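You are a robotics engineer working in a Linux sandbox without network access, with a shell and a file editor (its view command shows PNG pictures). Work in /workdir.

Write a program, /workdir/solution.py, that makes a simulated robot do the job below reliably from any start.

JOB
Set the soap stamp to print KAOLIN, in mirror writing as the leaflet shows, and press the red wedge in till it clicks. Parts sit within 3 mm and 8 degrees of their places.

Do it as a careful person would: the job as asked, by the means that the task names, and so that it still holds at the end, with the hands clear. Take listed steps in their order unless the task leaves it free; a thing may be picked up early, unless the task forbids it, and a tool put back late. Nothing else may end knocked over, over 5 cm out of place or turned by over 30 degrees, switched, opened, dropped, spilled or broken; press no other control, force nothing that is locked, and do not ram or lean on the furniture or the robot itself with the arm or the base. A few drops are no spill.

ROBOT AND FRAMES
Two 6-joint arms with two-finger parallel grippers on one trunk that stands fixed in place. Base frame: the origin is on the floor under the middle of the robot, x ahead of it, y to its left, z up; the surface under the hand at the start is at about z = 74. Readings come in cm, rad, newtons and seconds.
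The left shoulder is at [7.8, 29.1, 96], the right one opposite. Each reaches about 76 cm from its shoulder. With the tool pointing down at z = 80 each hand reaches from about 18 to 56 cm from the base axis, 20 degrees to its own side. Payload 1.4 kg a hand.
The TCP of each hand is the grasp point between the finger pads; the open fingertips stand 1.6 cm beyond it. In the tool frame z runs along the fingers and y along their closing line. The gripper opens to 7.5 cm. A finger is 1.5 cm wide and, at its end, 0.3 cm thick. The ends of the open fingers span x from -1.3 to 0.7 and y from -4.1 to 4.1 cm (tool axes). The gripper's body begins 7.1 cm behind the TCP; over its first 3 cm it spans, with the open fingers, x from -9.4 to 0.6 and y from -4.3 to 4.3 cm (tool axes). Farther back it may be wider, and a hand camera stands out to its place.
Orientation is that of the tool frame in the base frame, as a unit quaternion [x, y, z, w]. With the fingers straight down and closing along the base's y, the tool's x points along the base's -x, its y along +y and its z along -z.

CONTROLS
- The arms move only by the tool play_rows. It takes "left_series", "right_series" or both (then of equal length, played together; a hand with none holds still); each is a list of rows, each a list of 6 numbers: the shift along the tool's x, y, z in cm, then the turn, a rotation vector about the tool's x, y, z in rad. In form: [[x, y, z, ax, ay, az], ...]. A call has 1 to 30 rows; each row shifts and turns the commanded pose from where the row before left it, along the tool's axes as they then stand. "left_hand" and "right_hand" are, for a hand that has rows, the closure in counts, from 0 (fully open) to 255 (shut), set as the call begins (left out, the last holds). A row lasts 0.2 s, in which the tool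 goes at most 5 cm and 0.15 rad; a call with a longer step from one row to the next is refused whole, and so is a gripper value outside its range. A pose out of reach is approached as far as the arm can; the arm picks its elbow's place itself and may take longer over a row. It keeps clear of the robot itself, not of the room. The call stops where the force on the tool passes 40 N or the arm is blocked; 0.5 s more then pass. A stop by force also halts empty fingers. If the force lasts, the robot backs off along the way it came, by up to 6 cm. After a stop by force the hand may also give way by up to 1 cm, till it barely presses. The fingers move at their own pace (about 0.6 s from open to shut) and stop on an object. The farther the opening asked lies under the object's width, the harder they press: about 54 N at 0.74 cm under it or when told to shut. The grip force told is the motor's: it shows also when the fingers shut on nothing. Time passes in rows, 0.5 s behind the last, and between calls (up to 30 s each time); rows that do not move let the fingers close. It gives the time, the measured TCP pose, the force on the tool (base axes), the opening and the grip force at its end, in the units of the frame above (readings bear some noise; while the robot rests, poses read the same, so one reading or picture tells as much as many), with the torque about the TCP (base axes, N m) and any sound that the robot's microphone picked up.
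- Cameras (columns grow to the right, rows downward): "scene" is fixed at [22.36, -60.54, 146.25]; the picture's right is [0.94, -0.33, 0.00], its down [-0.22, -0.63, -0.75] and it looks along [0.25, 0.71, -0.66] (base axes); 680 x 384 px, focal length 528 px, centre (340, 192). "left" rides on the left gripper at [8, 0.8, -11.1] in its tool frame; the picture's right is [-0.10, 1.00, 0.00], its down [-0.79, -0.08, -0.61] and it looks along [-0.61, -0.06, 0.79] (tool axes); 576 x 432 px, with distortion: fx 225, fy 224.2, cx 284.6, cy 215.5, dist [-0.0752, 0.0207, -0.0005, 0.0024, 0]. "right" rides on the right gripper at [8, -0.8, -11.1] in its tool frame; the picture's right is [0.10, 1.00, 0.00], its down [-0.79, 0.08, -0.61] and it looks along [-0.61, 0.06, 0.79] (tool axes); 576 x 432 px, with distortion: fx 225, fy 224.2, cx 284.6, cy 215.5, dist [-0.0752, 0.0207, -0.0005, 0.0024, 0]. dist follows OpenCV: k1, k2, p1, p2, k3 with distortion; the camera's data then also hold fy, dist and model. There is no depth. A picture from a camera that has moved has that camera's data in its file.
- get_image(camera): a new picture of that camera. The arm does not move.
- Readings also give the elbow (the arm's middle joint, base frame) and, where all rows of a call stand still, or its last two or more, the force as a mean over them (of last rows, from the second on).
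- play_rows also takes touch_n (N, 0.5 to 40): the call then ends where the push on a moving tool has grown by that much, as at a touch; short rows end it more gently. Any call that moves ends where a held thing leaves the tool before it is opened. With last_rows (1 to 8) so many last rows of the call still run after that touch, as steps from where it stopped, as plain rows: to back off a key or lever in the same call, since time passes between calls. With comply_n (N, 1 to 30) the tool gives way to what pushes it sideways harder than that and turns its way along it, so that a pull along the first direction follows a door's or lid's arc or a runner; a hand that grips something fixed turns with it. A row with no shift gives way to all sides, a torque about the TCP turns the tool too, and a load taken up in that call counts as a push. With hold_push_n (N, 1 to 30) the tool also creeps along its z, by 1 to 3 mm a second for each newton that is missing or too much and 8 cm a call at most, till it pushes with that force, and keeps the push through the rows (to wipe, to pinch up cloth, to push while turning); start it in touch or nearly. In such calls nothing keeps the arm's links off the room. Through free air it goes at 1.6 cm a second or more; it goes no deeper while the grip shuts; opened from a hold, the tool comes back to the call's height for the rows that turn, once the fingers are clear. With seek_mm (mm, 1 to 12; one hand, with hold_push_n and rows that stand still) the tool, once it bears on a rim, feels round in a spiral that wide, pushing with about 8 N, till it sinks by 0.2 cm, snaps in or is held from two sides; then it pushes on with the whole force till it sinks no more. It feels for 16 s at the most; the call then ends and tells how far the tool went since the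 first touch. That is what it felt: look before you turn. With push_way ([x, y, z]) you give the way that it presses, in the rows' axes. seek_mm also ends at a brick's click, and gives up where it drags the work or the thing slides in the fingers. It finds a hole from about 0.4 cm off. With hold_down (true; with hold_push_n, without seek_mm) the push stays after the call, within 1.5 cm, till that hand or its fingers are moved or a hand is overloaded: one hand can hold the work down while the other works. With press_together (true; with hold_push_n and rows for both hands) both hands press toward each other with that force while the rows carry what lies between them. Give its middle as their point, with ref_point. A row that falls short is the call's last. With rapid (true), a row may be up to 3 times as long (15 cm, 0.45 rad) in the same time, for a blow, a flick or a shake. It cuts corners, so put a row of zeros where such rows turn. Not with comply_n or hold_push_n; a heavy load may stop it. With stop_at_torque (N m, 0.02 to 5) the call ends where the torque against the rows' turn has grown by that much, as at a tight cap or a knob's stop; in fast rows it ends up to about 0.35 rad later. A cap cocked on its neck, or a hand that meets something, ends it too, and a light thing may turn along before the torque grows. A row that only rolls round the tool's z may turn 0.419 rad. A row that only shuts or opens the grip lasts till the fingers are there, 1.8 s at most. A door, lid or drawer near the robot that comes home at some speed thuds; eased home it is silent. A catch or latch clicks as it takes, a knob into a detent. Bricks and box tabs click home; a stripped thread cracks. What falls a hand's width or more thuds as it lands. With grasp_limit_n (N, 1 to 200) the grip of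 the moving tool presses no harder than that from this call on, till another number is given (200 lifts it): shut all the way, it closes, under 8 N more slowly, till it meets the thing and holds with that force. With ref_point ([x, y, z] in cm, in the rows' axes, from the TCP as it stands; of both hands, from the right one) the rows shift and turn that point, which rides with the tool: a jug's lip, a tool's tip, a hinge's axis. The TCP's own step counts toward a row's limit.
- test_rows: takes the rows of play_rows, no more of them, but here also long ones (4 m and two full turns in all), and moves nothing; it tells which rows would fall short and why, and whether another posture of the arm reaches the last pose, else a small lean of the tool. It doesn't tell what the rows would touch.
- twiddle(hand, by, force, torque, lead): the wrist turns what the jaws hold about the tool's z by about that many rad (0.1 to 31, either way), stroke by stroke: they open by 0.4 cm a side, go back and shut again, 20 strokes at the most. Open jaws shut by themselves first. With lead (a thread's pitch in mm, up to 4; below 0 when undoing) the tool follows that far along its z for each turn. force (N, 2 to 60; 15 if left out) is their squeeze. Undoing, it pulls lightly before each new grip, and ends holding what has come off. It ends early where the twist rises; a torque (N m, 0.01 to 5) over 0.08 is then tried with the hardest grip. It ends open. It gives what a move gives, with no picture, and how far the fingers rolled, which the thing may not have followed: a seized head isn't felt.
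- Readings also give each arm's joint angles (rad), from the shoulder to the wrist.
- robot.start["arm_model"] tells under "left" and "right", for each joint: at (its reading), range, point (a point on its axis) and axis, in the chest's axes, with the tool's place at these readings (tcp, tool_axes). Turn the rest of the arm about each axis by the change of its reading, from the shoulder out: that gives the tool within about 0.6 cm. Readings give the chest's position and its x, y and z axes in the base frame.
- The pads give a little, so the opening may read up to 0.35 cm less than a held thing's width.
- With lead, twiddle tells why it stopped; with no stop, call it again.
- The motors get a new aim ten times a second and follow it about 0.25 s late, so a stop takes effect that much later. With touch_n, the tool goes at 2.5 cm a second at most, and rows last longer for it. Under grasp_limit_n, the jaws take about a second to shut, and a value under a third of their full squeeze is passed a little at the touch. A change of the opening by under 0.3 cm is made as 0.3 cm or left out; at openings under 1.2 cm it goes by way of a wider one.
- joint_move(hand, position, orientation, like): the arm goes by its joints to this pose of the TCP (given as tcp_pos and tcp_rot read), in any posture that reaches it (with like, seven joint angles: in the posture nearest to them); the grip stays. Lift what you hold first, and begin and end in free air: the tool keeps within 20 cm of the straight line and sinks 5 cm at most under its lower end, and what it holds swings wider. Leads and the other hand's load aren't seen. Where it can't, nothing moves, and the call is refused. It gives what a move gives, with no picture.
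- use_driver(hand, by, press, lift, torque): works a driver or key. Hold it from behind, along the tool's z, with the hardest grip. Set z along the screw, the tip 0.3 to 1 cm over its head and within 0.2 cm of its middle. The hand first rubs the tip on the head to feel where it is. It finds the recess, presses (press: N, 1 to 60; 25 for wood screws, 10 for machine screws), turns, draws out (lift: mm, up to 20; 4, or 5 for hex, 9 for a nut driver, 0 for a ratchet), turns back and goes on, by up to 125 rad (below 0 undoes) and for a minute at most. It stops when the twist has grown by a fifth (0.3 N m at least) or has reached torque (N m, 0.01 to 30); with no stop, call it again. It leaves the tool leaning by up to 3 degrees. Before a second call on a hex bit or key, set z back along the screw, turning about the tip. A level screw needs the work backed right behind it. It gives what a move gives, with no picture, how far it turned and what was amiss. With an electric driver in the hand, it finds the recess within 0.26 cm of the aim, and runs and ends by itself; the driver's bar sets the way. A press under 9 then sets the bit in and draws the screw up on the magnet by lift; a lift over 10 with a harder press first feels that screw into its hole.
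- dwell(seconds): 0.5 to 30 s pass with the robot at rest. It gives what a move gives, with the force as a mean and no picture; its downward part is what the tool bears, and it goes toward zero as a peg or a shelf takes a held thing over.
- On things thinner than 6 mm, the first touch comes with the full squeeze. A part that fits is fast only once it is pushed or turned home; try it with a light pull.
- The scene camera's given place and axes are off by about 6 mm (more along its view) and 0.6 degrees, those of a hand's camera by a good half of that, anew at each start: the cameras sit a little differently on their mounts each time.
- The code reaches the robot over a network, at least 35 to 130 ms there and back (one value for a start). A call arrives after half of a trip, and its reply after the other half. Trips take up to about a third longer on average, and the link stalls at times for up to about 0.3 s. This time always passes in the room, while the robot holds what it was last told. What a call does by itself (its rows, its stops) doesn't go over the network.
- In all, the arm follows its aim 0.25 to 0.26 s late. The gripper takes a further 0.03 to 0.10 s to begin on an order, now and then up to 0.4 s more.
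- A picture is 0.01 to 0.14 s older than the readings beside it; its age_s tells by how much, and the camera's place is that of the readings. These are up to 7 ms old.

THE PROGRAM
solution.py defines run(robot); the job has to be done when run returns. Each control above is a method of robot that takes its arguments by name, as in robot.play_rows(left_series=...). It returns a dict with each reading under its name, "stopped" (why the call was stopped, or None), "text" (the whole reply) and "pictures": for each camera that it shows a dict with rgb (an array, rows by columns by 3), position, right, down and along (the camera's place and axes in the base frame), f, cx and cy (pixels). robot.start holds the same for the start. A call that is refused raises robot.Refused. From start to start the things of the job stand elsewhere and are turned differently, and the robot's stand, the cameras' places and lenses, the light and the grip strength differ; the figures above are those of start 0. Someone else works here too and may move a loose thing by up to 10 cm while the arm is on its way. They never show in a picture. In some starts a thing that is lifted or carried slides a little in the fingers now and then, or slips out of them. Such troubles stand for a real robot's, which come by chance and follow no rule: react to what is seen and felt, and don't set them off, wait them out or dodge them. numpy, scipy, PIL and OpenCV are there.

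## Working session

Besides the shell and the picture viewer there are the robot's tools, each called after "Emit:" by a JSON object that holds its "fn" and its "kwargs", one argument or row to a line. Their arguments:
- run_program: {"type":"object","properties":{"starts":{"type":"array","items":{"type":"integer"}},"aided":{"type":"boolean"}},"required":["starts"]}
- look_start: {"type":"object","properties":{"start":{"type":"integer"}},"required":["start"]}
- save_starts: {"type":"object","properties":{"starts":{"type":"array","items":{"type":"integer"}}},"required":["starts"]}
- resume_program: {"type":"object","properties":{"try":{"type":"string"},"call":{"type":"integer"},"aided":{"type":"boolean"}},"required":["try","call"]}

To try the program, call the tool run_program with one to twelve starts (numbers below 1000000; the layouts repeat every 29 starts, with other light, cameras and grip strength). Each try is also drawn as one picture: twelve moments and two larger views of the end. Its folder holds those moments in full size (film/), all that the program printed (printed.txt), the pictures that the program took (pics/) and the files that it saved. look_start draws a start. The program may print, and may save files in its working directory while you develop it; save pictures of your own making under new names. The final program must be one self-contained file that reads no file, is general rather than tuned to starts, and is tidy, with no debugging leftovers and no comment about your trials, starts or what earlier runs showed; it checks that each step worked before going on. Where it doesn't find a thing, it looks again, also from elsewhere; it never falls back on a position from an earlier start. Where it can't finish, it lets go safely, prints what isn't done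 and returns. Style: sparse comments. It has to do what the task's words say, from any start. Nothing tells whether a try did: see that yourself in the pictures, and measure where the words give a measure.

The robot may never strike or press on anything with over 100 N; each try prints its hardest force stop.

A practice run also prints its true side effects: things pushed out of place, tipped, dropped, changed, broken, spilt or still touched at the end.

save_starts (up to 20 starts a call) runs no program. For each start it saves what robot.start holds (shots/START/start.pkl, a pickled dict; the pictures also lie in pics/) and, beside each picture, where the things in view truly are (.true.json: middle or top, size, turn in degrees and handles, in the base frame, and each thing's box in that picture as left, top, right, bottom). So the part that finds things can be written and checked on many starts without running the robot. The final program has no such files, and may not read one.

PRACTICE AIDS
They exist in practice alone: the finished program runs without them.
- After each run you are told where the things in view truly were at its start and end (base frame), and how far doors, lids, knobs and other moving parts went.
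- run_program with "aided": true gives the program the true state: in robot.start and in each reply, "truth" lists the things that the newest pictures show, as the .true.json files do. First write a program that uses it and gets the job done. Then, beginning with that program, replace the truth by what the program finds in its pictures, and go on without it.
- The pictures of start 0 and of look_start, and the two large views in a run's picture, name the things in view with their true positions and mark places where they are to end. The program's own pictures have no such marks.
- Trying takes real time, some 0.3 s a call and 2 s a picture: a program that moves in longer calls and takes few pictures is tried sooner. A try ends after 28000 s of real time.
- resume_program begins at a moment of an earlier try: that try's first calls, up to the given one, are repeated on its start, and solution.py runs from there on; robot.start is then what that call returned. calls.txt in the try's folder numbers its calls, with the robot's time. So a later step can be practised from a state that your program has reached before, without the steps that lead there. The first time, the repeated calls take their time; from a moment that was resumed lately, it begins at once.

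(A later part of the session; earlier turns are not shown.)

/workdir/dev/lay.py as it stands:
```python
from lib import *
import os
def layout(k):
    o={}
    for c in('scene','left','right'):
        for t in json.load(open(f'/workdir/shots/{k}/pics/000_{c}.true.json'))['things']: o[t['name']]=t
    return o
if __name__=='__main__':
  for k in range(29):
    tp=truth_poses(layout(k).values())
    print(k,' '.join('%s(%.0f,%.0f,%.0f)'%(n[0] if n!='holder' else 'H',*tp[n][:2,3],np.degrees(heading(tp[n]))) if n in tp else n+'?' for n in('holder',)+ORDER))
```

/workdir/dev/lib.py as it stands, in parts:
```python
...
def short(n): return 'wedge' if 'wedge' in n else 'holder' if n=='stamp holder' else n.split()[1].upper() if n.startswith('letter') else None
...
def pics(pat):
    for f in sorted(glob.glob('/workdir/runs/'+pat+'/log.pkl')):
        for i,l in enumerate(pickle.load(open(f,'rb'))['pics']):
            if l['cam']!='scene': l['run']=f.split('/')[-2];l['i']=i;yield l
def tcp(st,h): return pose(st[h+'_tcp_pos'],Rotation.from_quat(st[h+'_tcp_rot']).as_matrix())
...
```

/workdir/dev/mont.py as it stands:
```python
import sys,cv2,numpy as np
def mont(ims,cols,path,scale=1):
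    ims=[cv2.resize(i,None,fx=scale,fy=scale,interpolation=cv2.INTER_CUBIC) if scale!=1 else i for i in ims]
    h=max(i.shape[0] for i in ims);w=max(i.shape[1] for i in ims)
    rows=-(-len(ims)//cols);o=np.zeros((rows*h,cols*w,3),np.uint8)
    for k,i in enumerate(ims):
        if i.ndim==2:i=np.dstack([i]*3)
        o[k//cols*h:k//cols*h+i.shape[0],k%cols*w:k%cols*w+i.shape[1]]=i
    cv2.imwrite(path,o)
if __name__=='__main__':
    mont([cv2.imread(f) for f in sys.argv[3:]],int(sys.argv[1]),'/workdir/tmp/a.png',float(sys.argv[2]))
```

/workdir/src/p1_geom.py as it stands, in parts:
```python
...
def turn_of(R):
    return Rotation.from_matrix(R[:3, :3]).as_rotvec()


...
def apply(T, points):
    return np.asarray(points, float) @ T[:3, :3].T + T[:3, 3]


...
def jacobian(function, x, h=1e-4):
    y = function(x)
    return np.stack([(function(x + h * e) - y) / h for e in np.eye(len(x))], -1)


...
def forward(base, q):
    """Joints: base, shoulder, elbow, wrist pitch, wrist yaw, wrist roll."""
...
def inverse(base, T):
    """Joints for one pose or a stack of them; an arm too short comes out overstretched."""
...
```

View /workdir/start0/pics/000_scene.png

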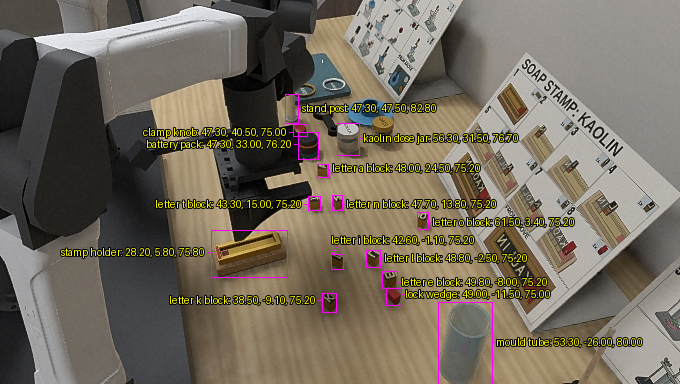

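```bash
cd /workdir && cat > dev/b1.py <<'E'
from lib import *
import re,collections
D=pickle.load(open('runs/017_start15/body.pkl','rb'))
c=collections.Counter()
for Ts,t in D[:12]: print(t[:400].replace('\n',' | '))
for Ts,t in D:
    for m in re.findall(r'row \d+: ([^;)]*)',t): c[m]+=1
print(c)
E
python3 dev/b1.py; cat > dev/b2.py <<'E'
from lay import *
for k in (0,5,12,24):
    print(k)
    for n,t in layout(k).items():
        if not short(n): print('  ',n,t.get('centre') or t.get('top'),t['size'],t.get('yaw'))
E
python3 dev/b2.py
```

```text
left hand would fall short: row 18, 19, 20, 21, 22, 23, 24, 25, 26, 27, 28, 29 (row 18: the arm would meet the robot's body; short by 0.4 cm and 0.0 rad; no clear posture reaches the last pose from here)
left hand would fall short: row 25, 26, 27, 28, 29 (row 25: the arm would meet the robot's body; short by 0.9 cm and 0.0 rad; no clear posture reaches the last pose from here)
left hand would fall short: row 13, 14, 15, 16, 17, 18, 19, 20, 21, 22, 23, 24, 25, 26, 27, 28, 29 (row 13: the arm would meet the robot's body; short by 1.3 cm and 0.0 rad; no clear posture reaches the last pose from here)
left hand would fall short: row 27, 28, 29 (row 27: the arm would meet the robot's body; short by 1.3 cm and 0.0 rad; no clear posture reaches the last pose from here)
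left hand would fall short: row 24, 25, 26, 27, 28, 29 (row 24: joint 6 at its end (1 is at the shoulder); short by 1.1 cm and 0.0 rad; no clear posture reaches the last pose from here; it does with the tool turned by [-0.384, 0.367, 0.0] rad about the base axes)
left hand would fall short: row 24, 25, 26, 27, 28, 29 (row 24: the arm would meet the robot's body; short by 0.5 cm and 0.0 rad; no clear posture reaches the last pose from here)
left hand would fall short: row 20, 21, 22, 23, 24, 25, 26, 27, 28, 29 (row 20: the arm would meet the robot's body; short by 1.3 cm and 0.0 rad; no clear posture reaches the last pose from here)
left hand would fall short: row 23, 24, 25, 26, 27, 28, 29 (row 23: the arm would meet the robot's body; short by 0.4 cm and 0.0 rad; no clear posture reaches the last pose from here)
left hand would fall short: row 20, 21, 22, 23, 24, 25, 26, 27, 28, 29 (row 20: the arm would meet the robot's body; short by 0.9 cm and 0.0 rad; no clear posture reaches the last pose from here)
every row is in reach
every row is in reach
left hand would fall short: row 20, 21, 22, 23, 24, 25, 26, 27, 28, 29 (row 20: the arm would meet the robot's body; short by 0.5 cm and 0.0 rad; no clear posture reaches the last pose from here)
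Counter({"the arm would meet the robot's body": 211, 'joint 6 at its end (1 is at the shoulder': 6, 'joint 4, 6 at its end (1 is at the shoulder': 2})
0
   battery pack [47.3, 33.0, 76.2] [4.6, 4.6, 4.4] -90.0
   mould tube [53.3, -26.0, 80.0] [5.8, 5.8, 12.0] -90.0
   kaolin dose jar [56.3, 31.5, 76.7] [4.8, 4.8, 5.5] -90.0
   clamp knob [47.3, 40.5, 75.0] [3.3, 3.3, 2.1] -90.0
   stand post [47.3, 47.5, 82.8] [3.2, 3.2, 17.6] -90.0
   silicone end plug [47.8, -35.0, 75.0] [6.2, 6.2, 2.0] -90.0
5
   mould tube [53.3, -21.0, 80.0] [5.8, 5.8, 12.0] -90.0
   silicone end plug [47.8, -30.0, 75.0] [6.2, 6.2, 2.0] -90.0
   battery pack [47.3, 38.0, 76.2] [4.6, 4.6, 4.4] -90.0
   flower screen [56.8, -30.0, 75.1] [4.8, 4.8, 2.2] -90.0
   kaolin dose jar [56.3, 36.5, 76.7] [4.8, 4.8, 5.5] -90.0
   clamp knob [47.3, 45.5, 75.0] [3.3, 3.3, 2.1] -90.0
12
   battery pack [52.3, 48.0, 76.2] [4.6, 4.6, 4.4] -90.0
   mould tube [58.3, -11.0, 80.0] [5.8, 5.8, 12.0] -90.0
   silicone end plug [52.8, -20.0, 75.0] [6.2, 6.2, 2.0] -90.0
   kaolin dose jar [61.3, 46.5, 76.7] [4.8, 4.8, 5.5] -90.0
   clamp knob [52.3, 55.5, 75.0] [3.3, 3.3, 2.1] -90.0
   stand post [52.3, 62.5, 82.8] [3.2, 3.2, 17.6] -90.0
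24
   mould tube [58.3, -21.0, 80.0] [5.8, 5.8, 12.0] -90.0
   silicone end plug [52.8, -30.0, 75.0] [6.2, 6.2, 2.0] -90.0
   battery pack [52.3, 38.0, 76.2] [4.6, 4.6, 4.4] -90.0
   flower screen [61.8, -30.0, 75.1] [4.8, 4.8, 2.2] -90.0
   clamp knob [52.3, 45.5, 75.0] [3.3, 3.3, 2.1] -90.0
   kaolin dose jar [61.3, 36.5, 76.7] [4.8, 4.8, 5.5] -90.0
```

```bash
cd /workdir && python3 - <<'E'
import pickle,numpy as np
s=pickle.load(open('shots/0/start.pkl','rb'))
for k,v in s.items():
    if k not in('pictures','text'):print(k,v)
print({k:(v if k!='rgb' else v.shape) for k,v in s['pictures']['left'].items()})
print({k:(v if k!='rgb' else v.shape) for k,v in s['pictures']['scene'].items()})
for k in range(0,29,3):
    s=pickle.load(open(f'shots/{k}/start.pkl','rb'))
    print(k,s['left_tcp_pos'],s['right_tcp_pos'],s['chest position'],s['chest axes'][0],s['pictures']['scene']['position'],s['pictures']['scene']['along'])
E
```

```text
stopped None
time_s 0.0
left_tcp_pos [30.01, 14.51, 99.62]
left_tcp_rot [0.002, 1.0, -0.007, -0.002]
left_wrist_force [0.6, 0.2, 0.1]
left_torque [0.0, 0.03, 0.01]
left_gripper_width 7.49
left_grasp_force 0.1
left_joint angles [0.492, 0.195, 0.0, 1.546, 1.396, 1.557, 0.489]
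left_elbow [12.28, 26.62, 121.89]
right_tcp_pos [25.92, -8.08, 98.73]
right_tcp_rot [-0.006, 1.0, 0.006, 0.0]
right_wrist_force [-0.4, -0.2, 0.1]
right_torque [-0.02, 0.02, -0.01]
right_gripper_width 7.49
right_grasp_force 0.1
right_joint angles [0.73, 0.204, 0.0, 1.571, 1.358, 1.56, 0.719]
right_elbow [11.5, -25.1, 121.81]
chest position [-0.0, -0.0, 96.0]
chest axes [[1.0, 0.0004, 0.0], [-0.0004, 1.0, 0.0], [0.0, 0.0, 1.0]]
arm_model {'left': {'at': [0.49253, 0.19583, 0.0, 1.54619, 1.39626, 1.55736, 0.48782], 'range': [[-2.58309, 3.01942], [-1.53589, 2.05949], [0.0, 0.0], [0.03491, 3.05433], [-1.53589, 1.53589], [0.03491, 3.10669], [-2.05949, 2.05949]], 'point': [[6.0, 30.0, -4.09], [7.76, 29.05, 0.0], [7.76, 29.05, 0.0], [12.29, 26.62, 25.9], [34.46, 14.73, 27.63], [37.96, 12.85, 20.24], [34.47, 14.67, 16.7]], 'axis': [[0.0, 0.0, -1.0], [0.4728, 0.8812, 0.0], [0.0, 0.0, 0.0], [0.4728, 0.8812, 0.0], [0.4728, 0.8812, 0.0], [0.8812, -0.4728, 0.0033], [0.0035, 0.0134, 0.9999]], 'slides': [False, False, False, False, False, False, False], 'tcp': [30.03, 14.51, 3.62], 'tool_axes': [[-1.0, 0.0046, 0.0034], [0.0046, 0.9999, -0.0134], [-0.0035, -0.0134, -0.9999]]}, 'right': {'at': [0.7299, 0.20473, 0.0, 1.57045, 1.35839, 1.56102, 0.71908], 'range': [[-2.58309, 3.01942], [-1.53589, 2.05949], [0.0, 0.0], [0.03491, 3.05433], [-1.53589, 1.53589], [0.03491, 3.10669], [-2.05949, 2.05949]], 'point': [[6.0, -30.0, -4.09], [7.49, -28.66, 0.0], [7.49, -28.66, 0.0], [11.49, -25.09, 25.85], [30.27, -8.28, 26.75], [33.26, -5.6, 19.38], [30.32, -8.19, 15.82]], 'axis': [[0.0, 0.0, 1.0], [-0.6669, 0.7452, 0.0], [0.0, 0.0, 0.0], [-0.6669, 0.7452, 0.0], [-0.6669, 0.7452, 0.0], [-0.7452, -0.6668, -0.008], [-0.0005, 0.0126, -0.9999]], 'slides': [False, False, False, False, False, False, False], 'tcp':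 [25.91, -8.08, 2.73], 'tool_axes': [[-0.9999, -0.011, 0.0004], [-0.011, 0.9999, 0.0126], [-0.0005, 0.0126, -0.9999]]}}
{'position': array([ 22.07,  15.39, 110.69]), 'right': array([ 0.1039,  0.9945, -0.0128]), 'down': array([ 0.7895, -0.0746,  0.6093]), 'along': array([ 0.605 , -0.0734, -0.7929]), 'f': 225.0, 'cx': 284.6, 'cy': 215.5, 'fy': 224.2, 'dist': array([-0.0752,  0.0207, -0.0005,  0.0024,  0.    ]), 'model': 'radial', 'age_s': 0.028, 'rgb': (432, 576, 3)}
{'position': array([ 22.36, -60.54, 146.25]), 'right': array([ 0.9445, -0.3284,  0.    ]), 'down': array([-0.2177, -0.626 , -0.7488]), 'along': array([ 0.2459,  0.7072, -0.6628]), 'f': 527.5, 'cx': 340.0, 'cy': 192.0, 'age_s': 0.102, 'rgb': (384, 680, 3)}
0 [30.01, 14.51, 99.62] [25.92, -8.08, 98.73] [-0.0, -0.0, 96.0] [1.0, 0.0004, 0.0] [ 22.36 -60.54 146.25] [ 0.2459  0.7072 -0.6628]
3 [29.84, 25.7, 96.39] [26.65, -6.03, 96.46] [0.02, 0.01, 96.0] [1.0, 0.0, 0.0] [ 30.98  82.81 133.23] [ 0.1842 -0.8137 -0.5513]
6 [35.12, 18.64, 96.42] [31.01, -11.86, 98.61] [-0.01, 0.01, 96.01] [1.0, 0.0, 0.0] [ 17.64  66.86 135.96] [ 0.2995 -0.708  -0.6396]
9 [31.93, 23.15, 99.57] [31.49, -10.32, 96.44] [-0.01, -0.01, 96.0] [1.0, 0.0, 0.0] [  7.37  68.51 134.12] [ 0.5249 -0.6817 -0.5097]
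12 [34.62, 27.29, 98.81] [26.66, -6.28, 100.12] [0.0, 0.01, 96.02] [1.0, 0.0004, 0.0] [ 18.89  90.15 178.96] [ 0.2695 -0.6326 -0.726 ]
15 [35.68, 26.53, 96.44] [31.53, -10.26, 96.56] [-0.0, 0.0, 96.0] [1.0, 0.0, 0.0] [ 20.52   1.77 168.41] [ 0.2276  0.1125 -0.9672]
18 [31.01, 34.99, 96.41] [26.98, 0.18, 96.61] [-0.03, 0.0, 96.0] [1.0, 0.0, 0.0] [ 14.08  23.06 171.11] [ 0.2942 -0.0745 -0.9529]
21 [35.05, 18.32, 96.55] [31.47, -10.92, 96.52] [-0.02, -0.0, 96.0] [1.0, 0.0004, 0.0] [-25.58  95.9  149.19] [ 0.4902 -0.6994 -0.5201]
24 [28.57, 17.45, 100.14] [32.03, -9.22, 96.52] [0.01, -0.02, 95.99] [1.0, 0.0004, 0.0] [ 33.36  59.54 151.78] [ 0.1864 -0.569  -0.8009]
27 [28.57, 17.03, 101.72] [26.97, -3.27, 96.58] [0.0, 0.01, 96.0] [1.0, 0.0004, 0.0] [ 23.53  58.12 152.21] [ 0.3066 -0.5694 -0.7627]
```

```bash
cd /workdir && cat > dev/b1.py <<'E'
from lib import *
import re
D=pickle.load(open('runs/017_start15/body.pkl','rb'))
HP=np.array([[0,y,1.2,.6] for y in(-3.5,3.5)]+[[x,y,z,r] for y in(-3.5,3.5) for x,z,r in((-1.5,-2,2),(-2,-6,3),(-7,-6.5,2.7))]+[[-4.4,0,z,4.6] for z in(-11,-16,-21,-25)]+[[8,0,-11.1,2.6]])
out=[]
for Ts,t in D:
    m=re.search(r"row (\d+): the arm would meet",t)
    if m and int(m[1])>5:
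        T=Ts[int(m[1])-1];P=apply(T,HP[:,:3]);k=(P[:,0]-HP[:,3]).argmin()
        out.append((P[k,1],P[k,2],P[k,0]-HP[k,3],k,*inverse(np.array([6,30,96.]),T)[:3]))
    elif 'every' in t:
        T=Ts[-1];P=apply(T,HP[:,:3]);k=(P[:,0]-HP[:,3]).argmin();print('free',P[k].round(),k,end=';')
out=np.array(out);print()
for y0 in range(-20,50,6):
    s=out[(out[:,0]>=y0)&(out[:,0]<y0+6)]
    s=s[np.argsort(s[:,1])]
    print(y0,' '.join('z%.0f:%.0f(%d)'%(r[1],r[2],r[3]) for r in s))
E
python3 dev/b1.py
```

```text
free [ 7.  0. 93.] 4;free [  6.  13. 107.] 12;free [  3.  19. 103.] 12;free [ -0.  14. 101.] 12;free [  2.  -4. 110.] 11;free [ 2. 19. 97.] 12;free [ 7. -0. 97.] 4;free [  0.  -7. 110.] 11;free [ 7. -5. 97.] 4;free [ 7.  5. 98.] 12;free [ 7. -1. 96.] 4;free [  4.  13. 101.] 4;free [  9.   8. 107.] 12;free [ 6. -7. 96.] 4;free [ 3. -1. 97.] 12;free [ 2.  3. 96.] 12;free [  5.  10. 106.] 12;free [  8.  13. 107.] 12;free [ 6. 15. 99.] 12;free [ 3. -6. 97.] 12;free [  8.   5. 102.] 4;free [ 4. -0. 94.] 4;free [ 6. 10. 97.] 12;free [  8.  10. 104.] 4;free [ -0.  -6. 100.] 12;free [  8.  24. 107.] 12;free [ 3.  8. 99.] 12;free [  8. -10.  97.] 4;free [ 1.  8. 96.] 12;free [ 7. 14. 96.] 4;free [  8.  15. 103.] 4;free [ 5.  7. 94.] 4;free [ 9. 14. 94.] 3;free [  7.   7. 106.] 12;free [  4.  20. 101.] 12;free [ 5. -9. 95.] 4;free [ 8. 20. 99.] 12;free [  7.  -4. 104.] 4;free [ 8.  8. 93.] 3;free [ 2. -5. 97.] 12;free [  6.  10. 102.] 4;
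-20 z82:16(12) z88:16(4)
-14 z83:15(12) z84:16(12) z85:15(12) z87:10(12) z88:10(12) z89:13(12) z90:8(12) z99:15(11)
-8 z84:16(4) z84:16(4) z84:14(12) z85:15(12) z87:15(4) z88:15(4) z89:3(12) z90:5(12) z92:10(12) z100:16(11) z101:14(11) z102:15(11)
-2 z83:15(3) z83:16(12) z84:16(12) z84:16(4) z84:16(12) z86:14(12) z87:13(12) z88:5(12) z88:4(12) z88:16(4) z88:16(4) z89:14(3) z89:14(3) z91:4(12) z92:14(12) z92:14(4) z94:10(12) z101:15(11) z102:15(11) z118:-2(11)
4 z84:16(4) z84:16(4) z85:16(3) z88:15(4) z89:14(4) z90:4(12) z91:4(12) z91:15(12) z92:13(4) z92:10(12) z93:7(12) z94:6(12)
10 z81:16(12) z83:16(12) z84:16(4) z85:15(12) z85:16(3) z85:16(12) z85:16(12) z85:16(12) z85:16(4) z86:15(4) z89:8(12) z90:12(12) z90:12(4) z91:8(12) z91:14(4) z92:14(4) z92:14(4) z93:4(4) z94:13(12) z94:7(3) z95:11(12) z102:16(11)
16 z82:16(3) z83:15(3) z85:16(6) z85:16(4) z85:16(12) z86:16(12) z86:14(12) z87:16(4) z87:16(4) z88:15(4) z88:15(4) z88:14(12) z89:13(12) z90:6(12) z90:9(12) z94:10(12) z94:3(4) z94:13(12) z96:9(12) z96:10(12) z96:13(12) z97:1(12) z97:6(4) z99:15(11) z101:15(11) z103:15(11) z105:4(12) z106:14(11)
22 z84:16(12) z85:16(4) z85:16(6) z85:15(6) z85:16(6) z87:12(12) z87:16(12) z88:13(12) z89:9(12) z89:14(4) z89:8(12) z89:9(12) z91:12(12) z93:10(4) z94:13(12) z94:12(6) z95:12(12) z96:11(12) z96:9(12) z99:9(12) z101:11(3) z101:10(6) z101:10(6) z101:11(3) z104:1(12) z105:3(12) z106:10(11) z107:10(12) z110:8(11) z111:10(11)
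28 z82:16(3) z82:16(6) z84:16(6) z85:16(6) z85:14(12) z87:15(7) z87:16(7) z87:9(12) z88:10(12) z89:15(3) z89:15(3) z89:14(3) z90:10(12) z91:15(12) z94:12(6) z94:12(12) z95:12(7) z95:9(12) z95:11(12) z97:11(12) z99:11(12) z99:11(12) z99:10(12) z100:10(12) z101:5(12) z101:10(12) z101:10(12) z101:10(3) z101:11(3) z103:7(12) z103:6(12) z106:4(12) z106:5(12) z106:5(12) z117:10(11)
34 z81:17(7) z82:16(6) z82:15(6) z82:16(7) z82:16(6) z84:16(12) z86:16(12) z86:16(12) z87:14(12) z88:16(6) z89:15(6) z89:14(7) z90:8(12) z90:12(12) z91:9(12) z91:13(7) z93:7(12) z93:11(6) z94:5(12) z96:11(12) z96:5(12) z99:9(12) z100:5(12) z101:7(6) z101:10(7) z104:9(7) z105:2(12) z106:9(11) z107:7(12) z119:9(11)
40 z82:16(6) z83:16(7) z85:15(12) z89:8(12) z91:15(12) z94:2(12) z99:12(11) z100:9(7) z101:3(12) z103:16(11) z104:6(12)
46 z87:13(12)
```

```bash
cd /workdir && ls runs; python3 dev/t10.py 2>&1 | cut -c1-330; cat > dev/k1.py <<'E'
from lib import *
BASE={'left':np.array([6.,30,96]),'right':np.array([6.,-30,96])}
X=[];Y=[]
for pat in('009*','010*','011*'):
  for l in pics(pat):
    h=l['cam'];st=l['state'];T=tcp(st,h);cmd=l['cmd'][h] if isinstance(l['cmd'],dict) else l['cmd']
    q=inverse(BASE[h],T);d=inverse(BASE[h],cmd)-q
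    def f(x):
        U=forward(BASE[h],q+x);return np.r_[U[:3,3]/100,turn_of(U[:3,:3]@T[:3,:3].T)]
    J=jacobian(f,np.zeros(6));tau=-J.T@np.r_[st[h+'_wrist_force'],st[h+'_torque']]
    if abs(d).max()<.08:X.append(d);Y.append(tau)
X=np.array(X);Y=np.array(Y);print(len(X))
for j in range(6):
    p=np.polyfit(X[:,j],Y[:,j],1);print(j,p,np.corrcoef(X[:,j],Y[:,j])[0,1],np.percentile(X[:,j],[10,50,90]),np.percentile(Y[:,j],[10,50,90]))
E
python3 dev/k1.py; grep -h -i -B2 -A8 "snap" runs/01[12]*/printed.txt | cut -c1-260 | head -50
```

```text
003_start4
004_start0
005_start0
006_start0
007_start0
008_start1
008_start20
008_start26
008_start4
008_start7
008_start9
009_start1
009_start20
009_start4
009_start7
010_start0
011_start23
012_start23
013_start23
014_start23
015_start23
016_start15
017_start15
-1988.578110191367
off0 0.0001; off1 0.0006; off2 0.0064; off3 0.0193; off4 0.0234; off5 0.0389; sag1 0.0067; sag2 0.0001; sag3 0.0084; sag4 0.0252; gain 0.0001; back 0.0025; sin 0.0008; mountp 0.286; mountr 0.0028; basep 0.3076; baser 0.0084; toolr 0.0002; viewq 0.0001; viewp 0.0342; viewr 0.0027; 
('005_start0', 'left') off [0.    0.    0.002 0.047 0.002 0.042] sag [0.004 0.    0.014 0.007] mp [-0.132  0.213  0.287] back [-0.003 -0.002 -0.001 -0.001 -0.004 -0.001] toolr [ 0. -0.  0.] gain [-0.  0. -0. -0.  0. -0.]
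('009_start1', 'left') off [ 0.     0.     0.008 -0.002 -0.007  0.031] sag [0.006 0.    0.005 0.023] mp [ 0.054 -0.117  0.87 ] back [-0.003 -0.     0.    -0.001 -0.     0.001] toolr [-0.  0.  0.] gain [ 0.  0.  0. -0. -0.  0.]
('009_start1', 'right') off [ 0.     0.     0.007 -0.01   0.031  0.034] sag [ 0.011  0.     0.004 -0.019] mp [ 0.05   0.282 -0.252] back [-0.004 -0.001 -0.002  0.    -0.001 -0.   ] toolr [-0. -0.  0.] gain [ 0.  0. -0. -0.  0.  0.]
('009_start20', 'left') off [ 0.    -0.     0.003 -0.01   0.013 -0.037] sag [0.006 0.    0.003 0.001] mp [ 0.072 -0.173  0.27 ] back [-0.002 -0.001 -0.001 -0.001 -0.001 -0.   ] toolr [ 0. -0. -0.] gain [-0.  0.  0. -0. -0. -0.]
('009_start20', 'right') off [ 0.    -0.     0.003 -0.009  0.029  0.044] sag [0.005 0.    0.012 0.039] mp [ 0.242 -0.213 -0.201] back [-0.004 -0.001 -0.    -0.002 -0.    -0.002] toolr [0. 0. 0.] gain [-0.  0. -0. -0. -0.  0.]
('009_start4', 'left') off [-0.     0.     0.002  0.022 -0.047  0.001] sag [0.007 0.    0.008 0.028] mp [-0.215  0.385 -0.33 ] back [-0.006 -0.001 -0.001  0.    -0.001 -0.001] toolr [-0.  0.  0.] gain [-0. -0.  0. -0. -0.  0.]
('009_start4', 'right') off [ 0.     0.     0.003  0.011  0.008 -0.023] sag [0.007 0.    0.004 0.017] mp [-0.252  0.056  0.127] back [-0.006 -0.001 -0.    -0.001 -0.001 -0.001] toolr [-0. -0. -0.] gain [-0.  0.  0. -0. -0. -0.]
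('009_start7', 'left') off [-0.     0.     0.008 -0.01  -0.02   0.051] sag [0.005 0.    0.003 0.015] mp [ 0.039 -0.267  0.237] back [-0.004 -0.001  0.     0.001 -0.001 -0.001] toolr [-0.  0.  0.] gain [-0.  0. -0. -0. -0. -0.]
('009_start7', 'right') off [ 0.    -0.     0.003 -0.004  0.015  0.057] sag [0.002 0.    0.005 0.008] mp [-0.305 -0.157 -0.162] back [-0.003  0.007  0.001 -0.     0.004 -0.   ] toolr [0. 0. 0.] gain [ 0.  0. -0. -0. -0. -0.]
201
0 [14.511  0.036] 0.3183643118296664 [-0.006  0.002  0.007] [-0.26   0.067  0.344]
1 [7.434 0.361] 0.09533893056427709 [-0.013  0.018  0.03 ] [-0.406  0.342  0.898]
2 [31.722  0.104] 0.6521645751663002 [-0.024  0.007  0.024] [-1.047  0.259  0.988]
3 [-11.755  -0.166] -0.35171422104759825 [-0.023 -0.011  0.01 ] [-0.865  0.017  0.48 ]
4 [ 0.439 -0.025] 0.04025643988595762 [-0.013  0.005  0.014] [-0.174 -0.02   0.108]
5 [ 2.752 -0.   ] 0.4588106789675967 [-0.011  0.006  0.014] [-0.071  0.006  0.081]
push 14 F [1.0, -1.3, 12.6] w 0.0 g 41.0 t 76.5 stop None [ 0.12 -0.02 -0.42] holder [44.6, -0.6, 75.8] y78.0 t0 | wedge [45.5, 3.4, 77.8] y78.0 t5 ['stopped', 'text', 'time_s', 'truth', 'pictures']
push 18 F [-1.0, -0.2, 15.0] w 0.0 g 41.7 t 78.1 stop None [ 0.09 -0.07 -0.48] holder [44.6, -0.6, 75.8] y78.0 t0 | wedge [45.5, 3.4, 77.8] y78.0 t5 ['stopped', 'text', 'time_s', 'truth', 'pictures']
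  TEXT ['heard: snap']
push 24 F [-2.7, 0.7, 18.8] w 0.0 g 41.6 t 79.8 stop None [ 0.06 -0.09 -0.65] holder [44.6, -0.6, 75.8] y78.0 t0 | wedge [45.6, 3.4, 77.8] y78.0 t4 ['stopped', 'text', 'time_s', 'heard', 'truth', 'pictures']
push 30 F [-5.7, 1.4, 23.8] w 0.0 g 42.1 t 81.4 stop None [ 0.05 -0.1  -0.78] holder [44.6, -0.6, 75.8] y78.0 t0 | wedge [45.6, 3.4, 77.8] y78.0 t4 ['stopped', 'text', 'time_s', 'truth', 'pictures']
after [-0.03  0.   -5.63] holder [44.6, -0.6, 75.8] y78.0 t0 | wedge [45.5, 3.4, 77.8] y78.0 t0
  settle [ 0.01  0.29 -0.11] [-5. -2.  0. -6. -1. -5.] bias [ -8.   1. -16.   6.  -7.  -5.]
  settle [ 0.06 -0.32  0.23] [  4.  -9.  26. -13.  -0.   4.] bias [-5. -5.  3. -4. -7. -2.]
  follow err [-0.04  0.02  0.17] [  1.  10. -13.   7.   1.   1.]
held F [-0.2, -0.2, 2.7] w 3.65 g 27.2 t 95.2 stop None holder [44.6, -0.6, 75.8] y78.0 t0 | wedge [45.5, 3.4, 77.8] y78.0 t0
  follow err [-0.24  0.06 -1.1 ] [ -1. -15. -14.  17. -10.  -0.]
```

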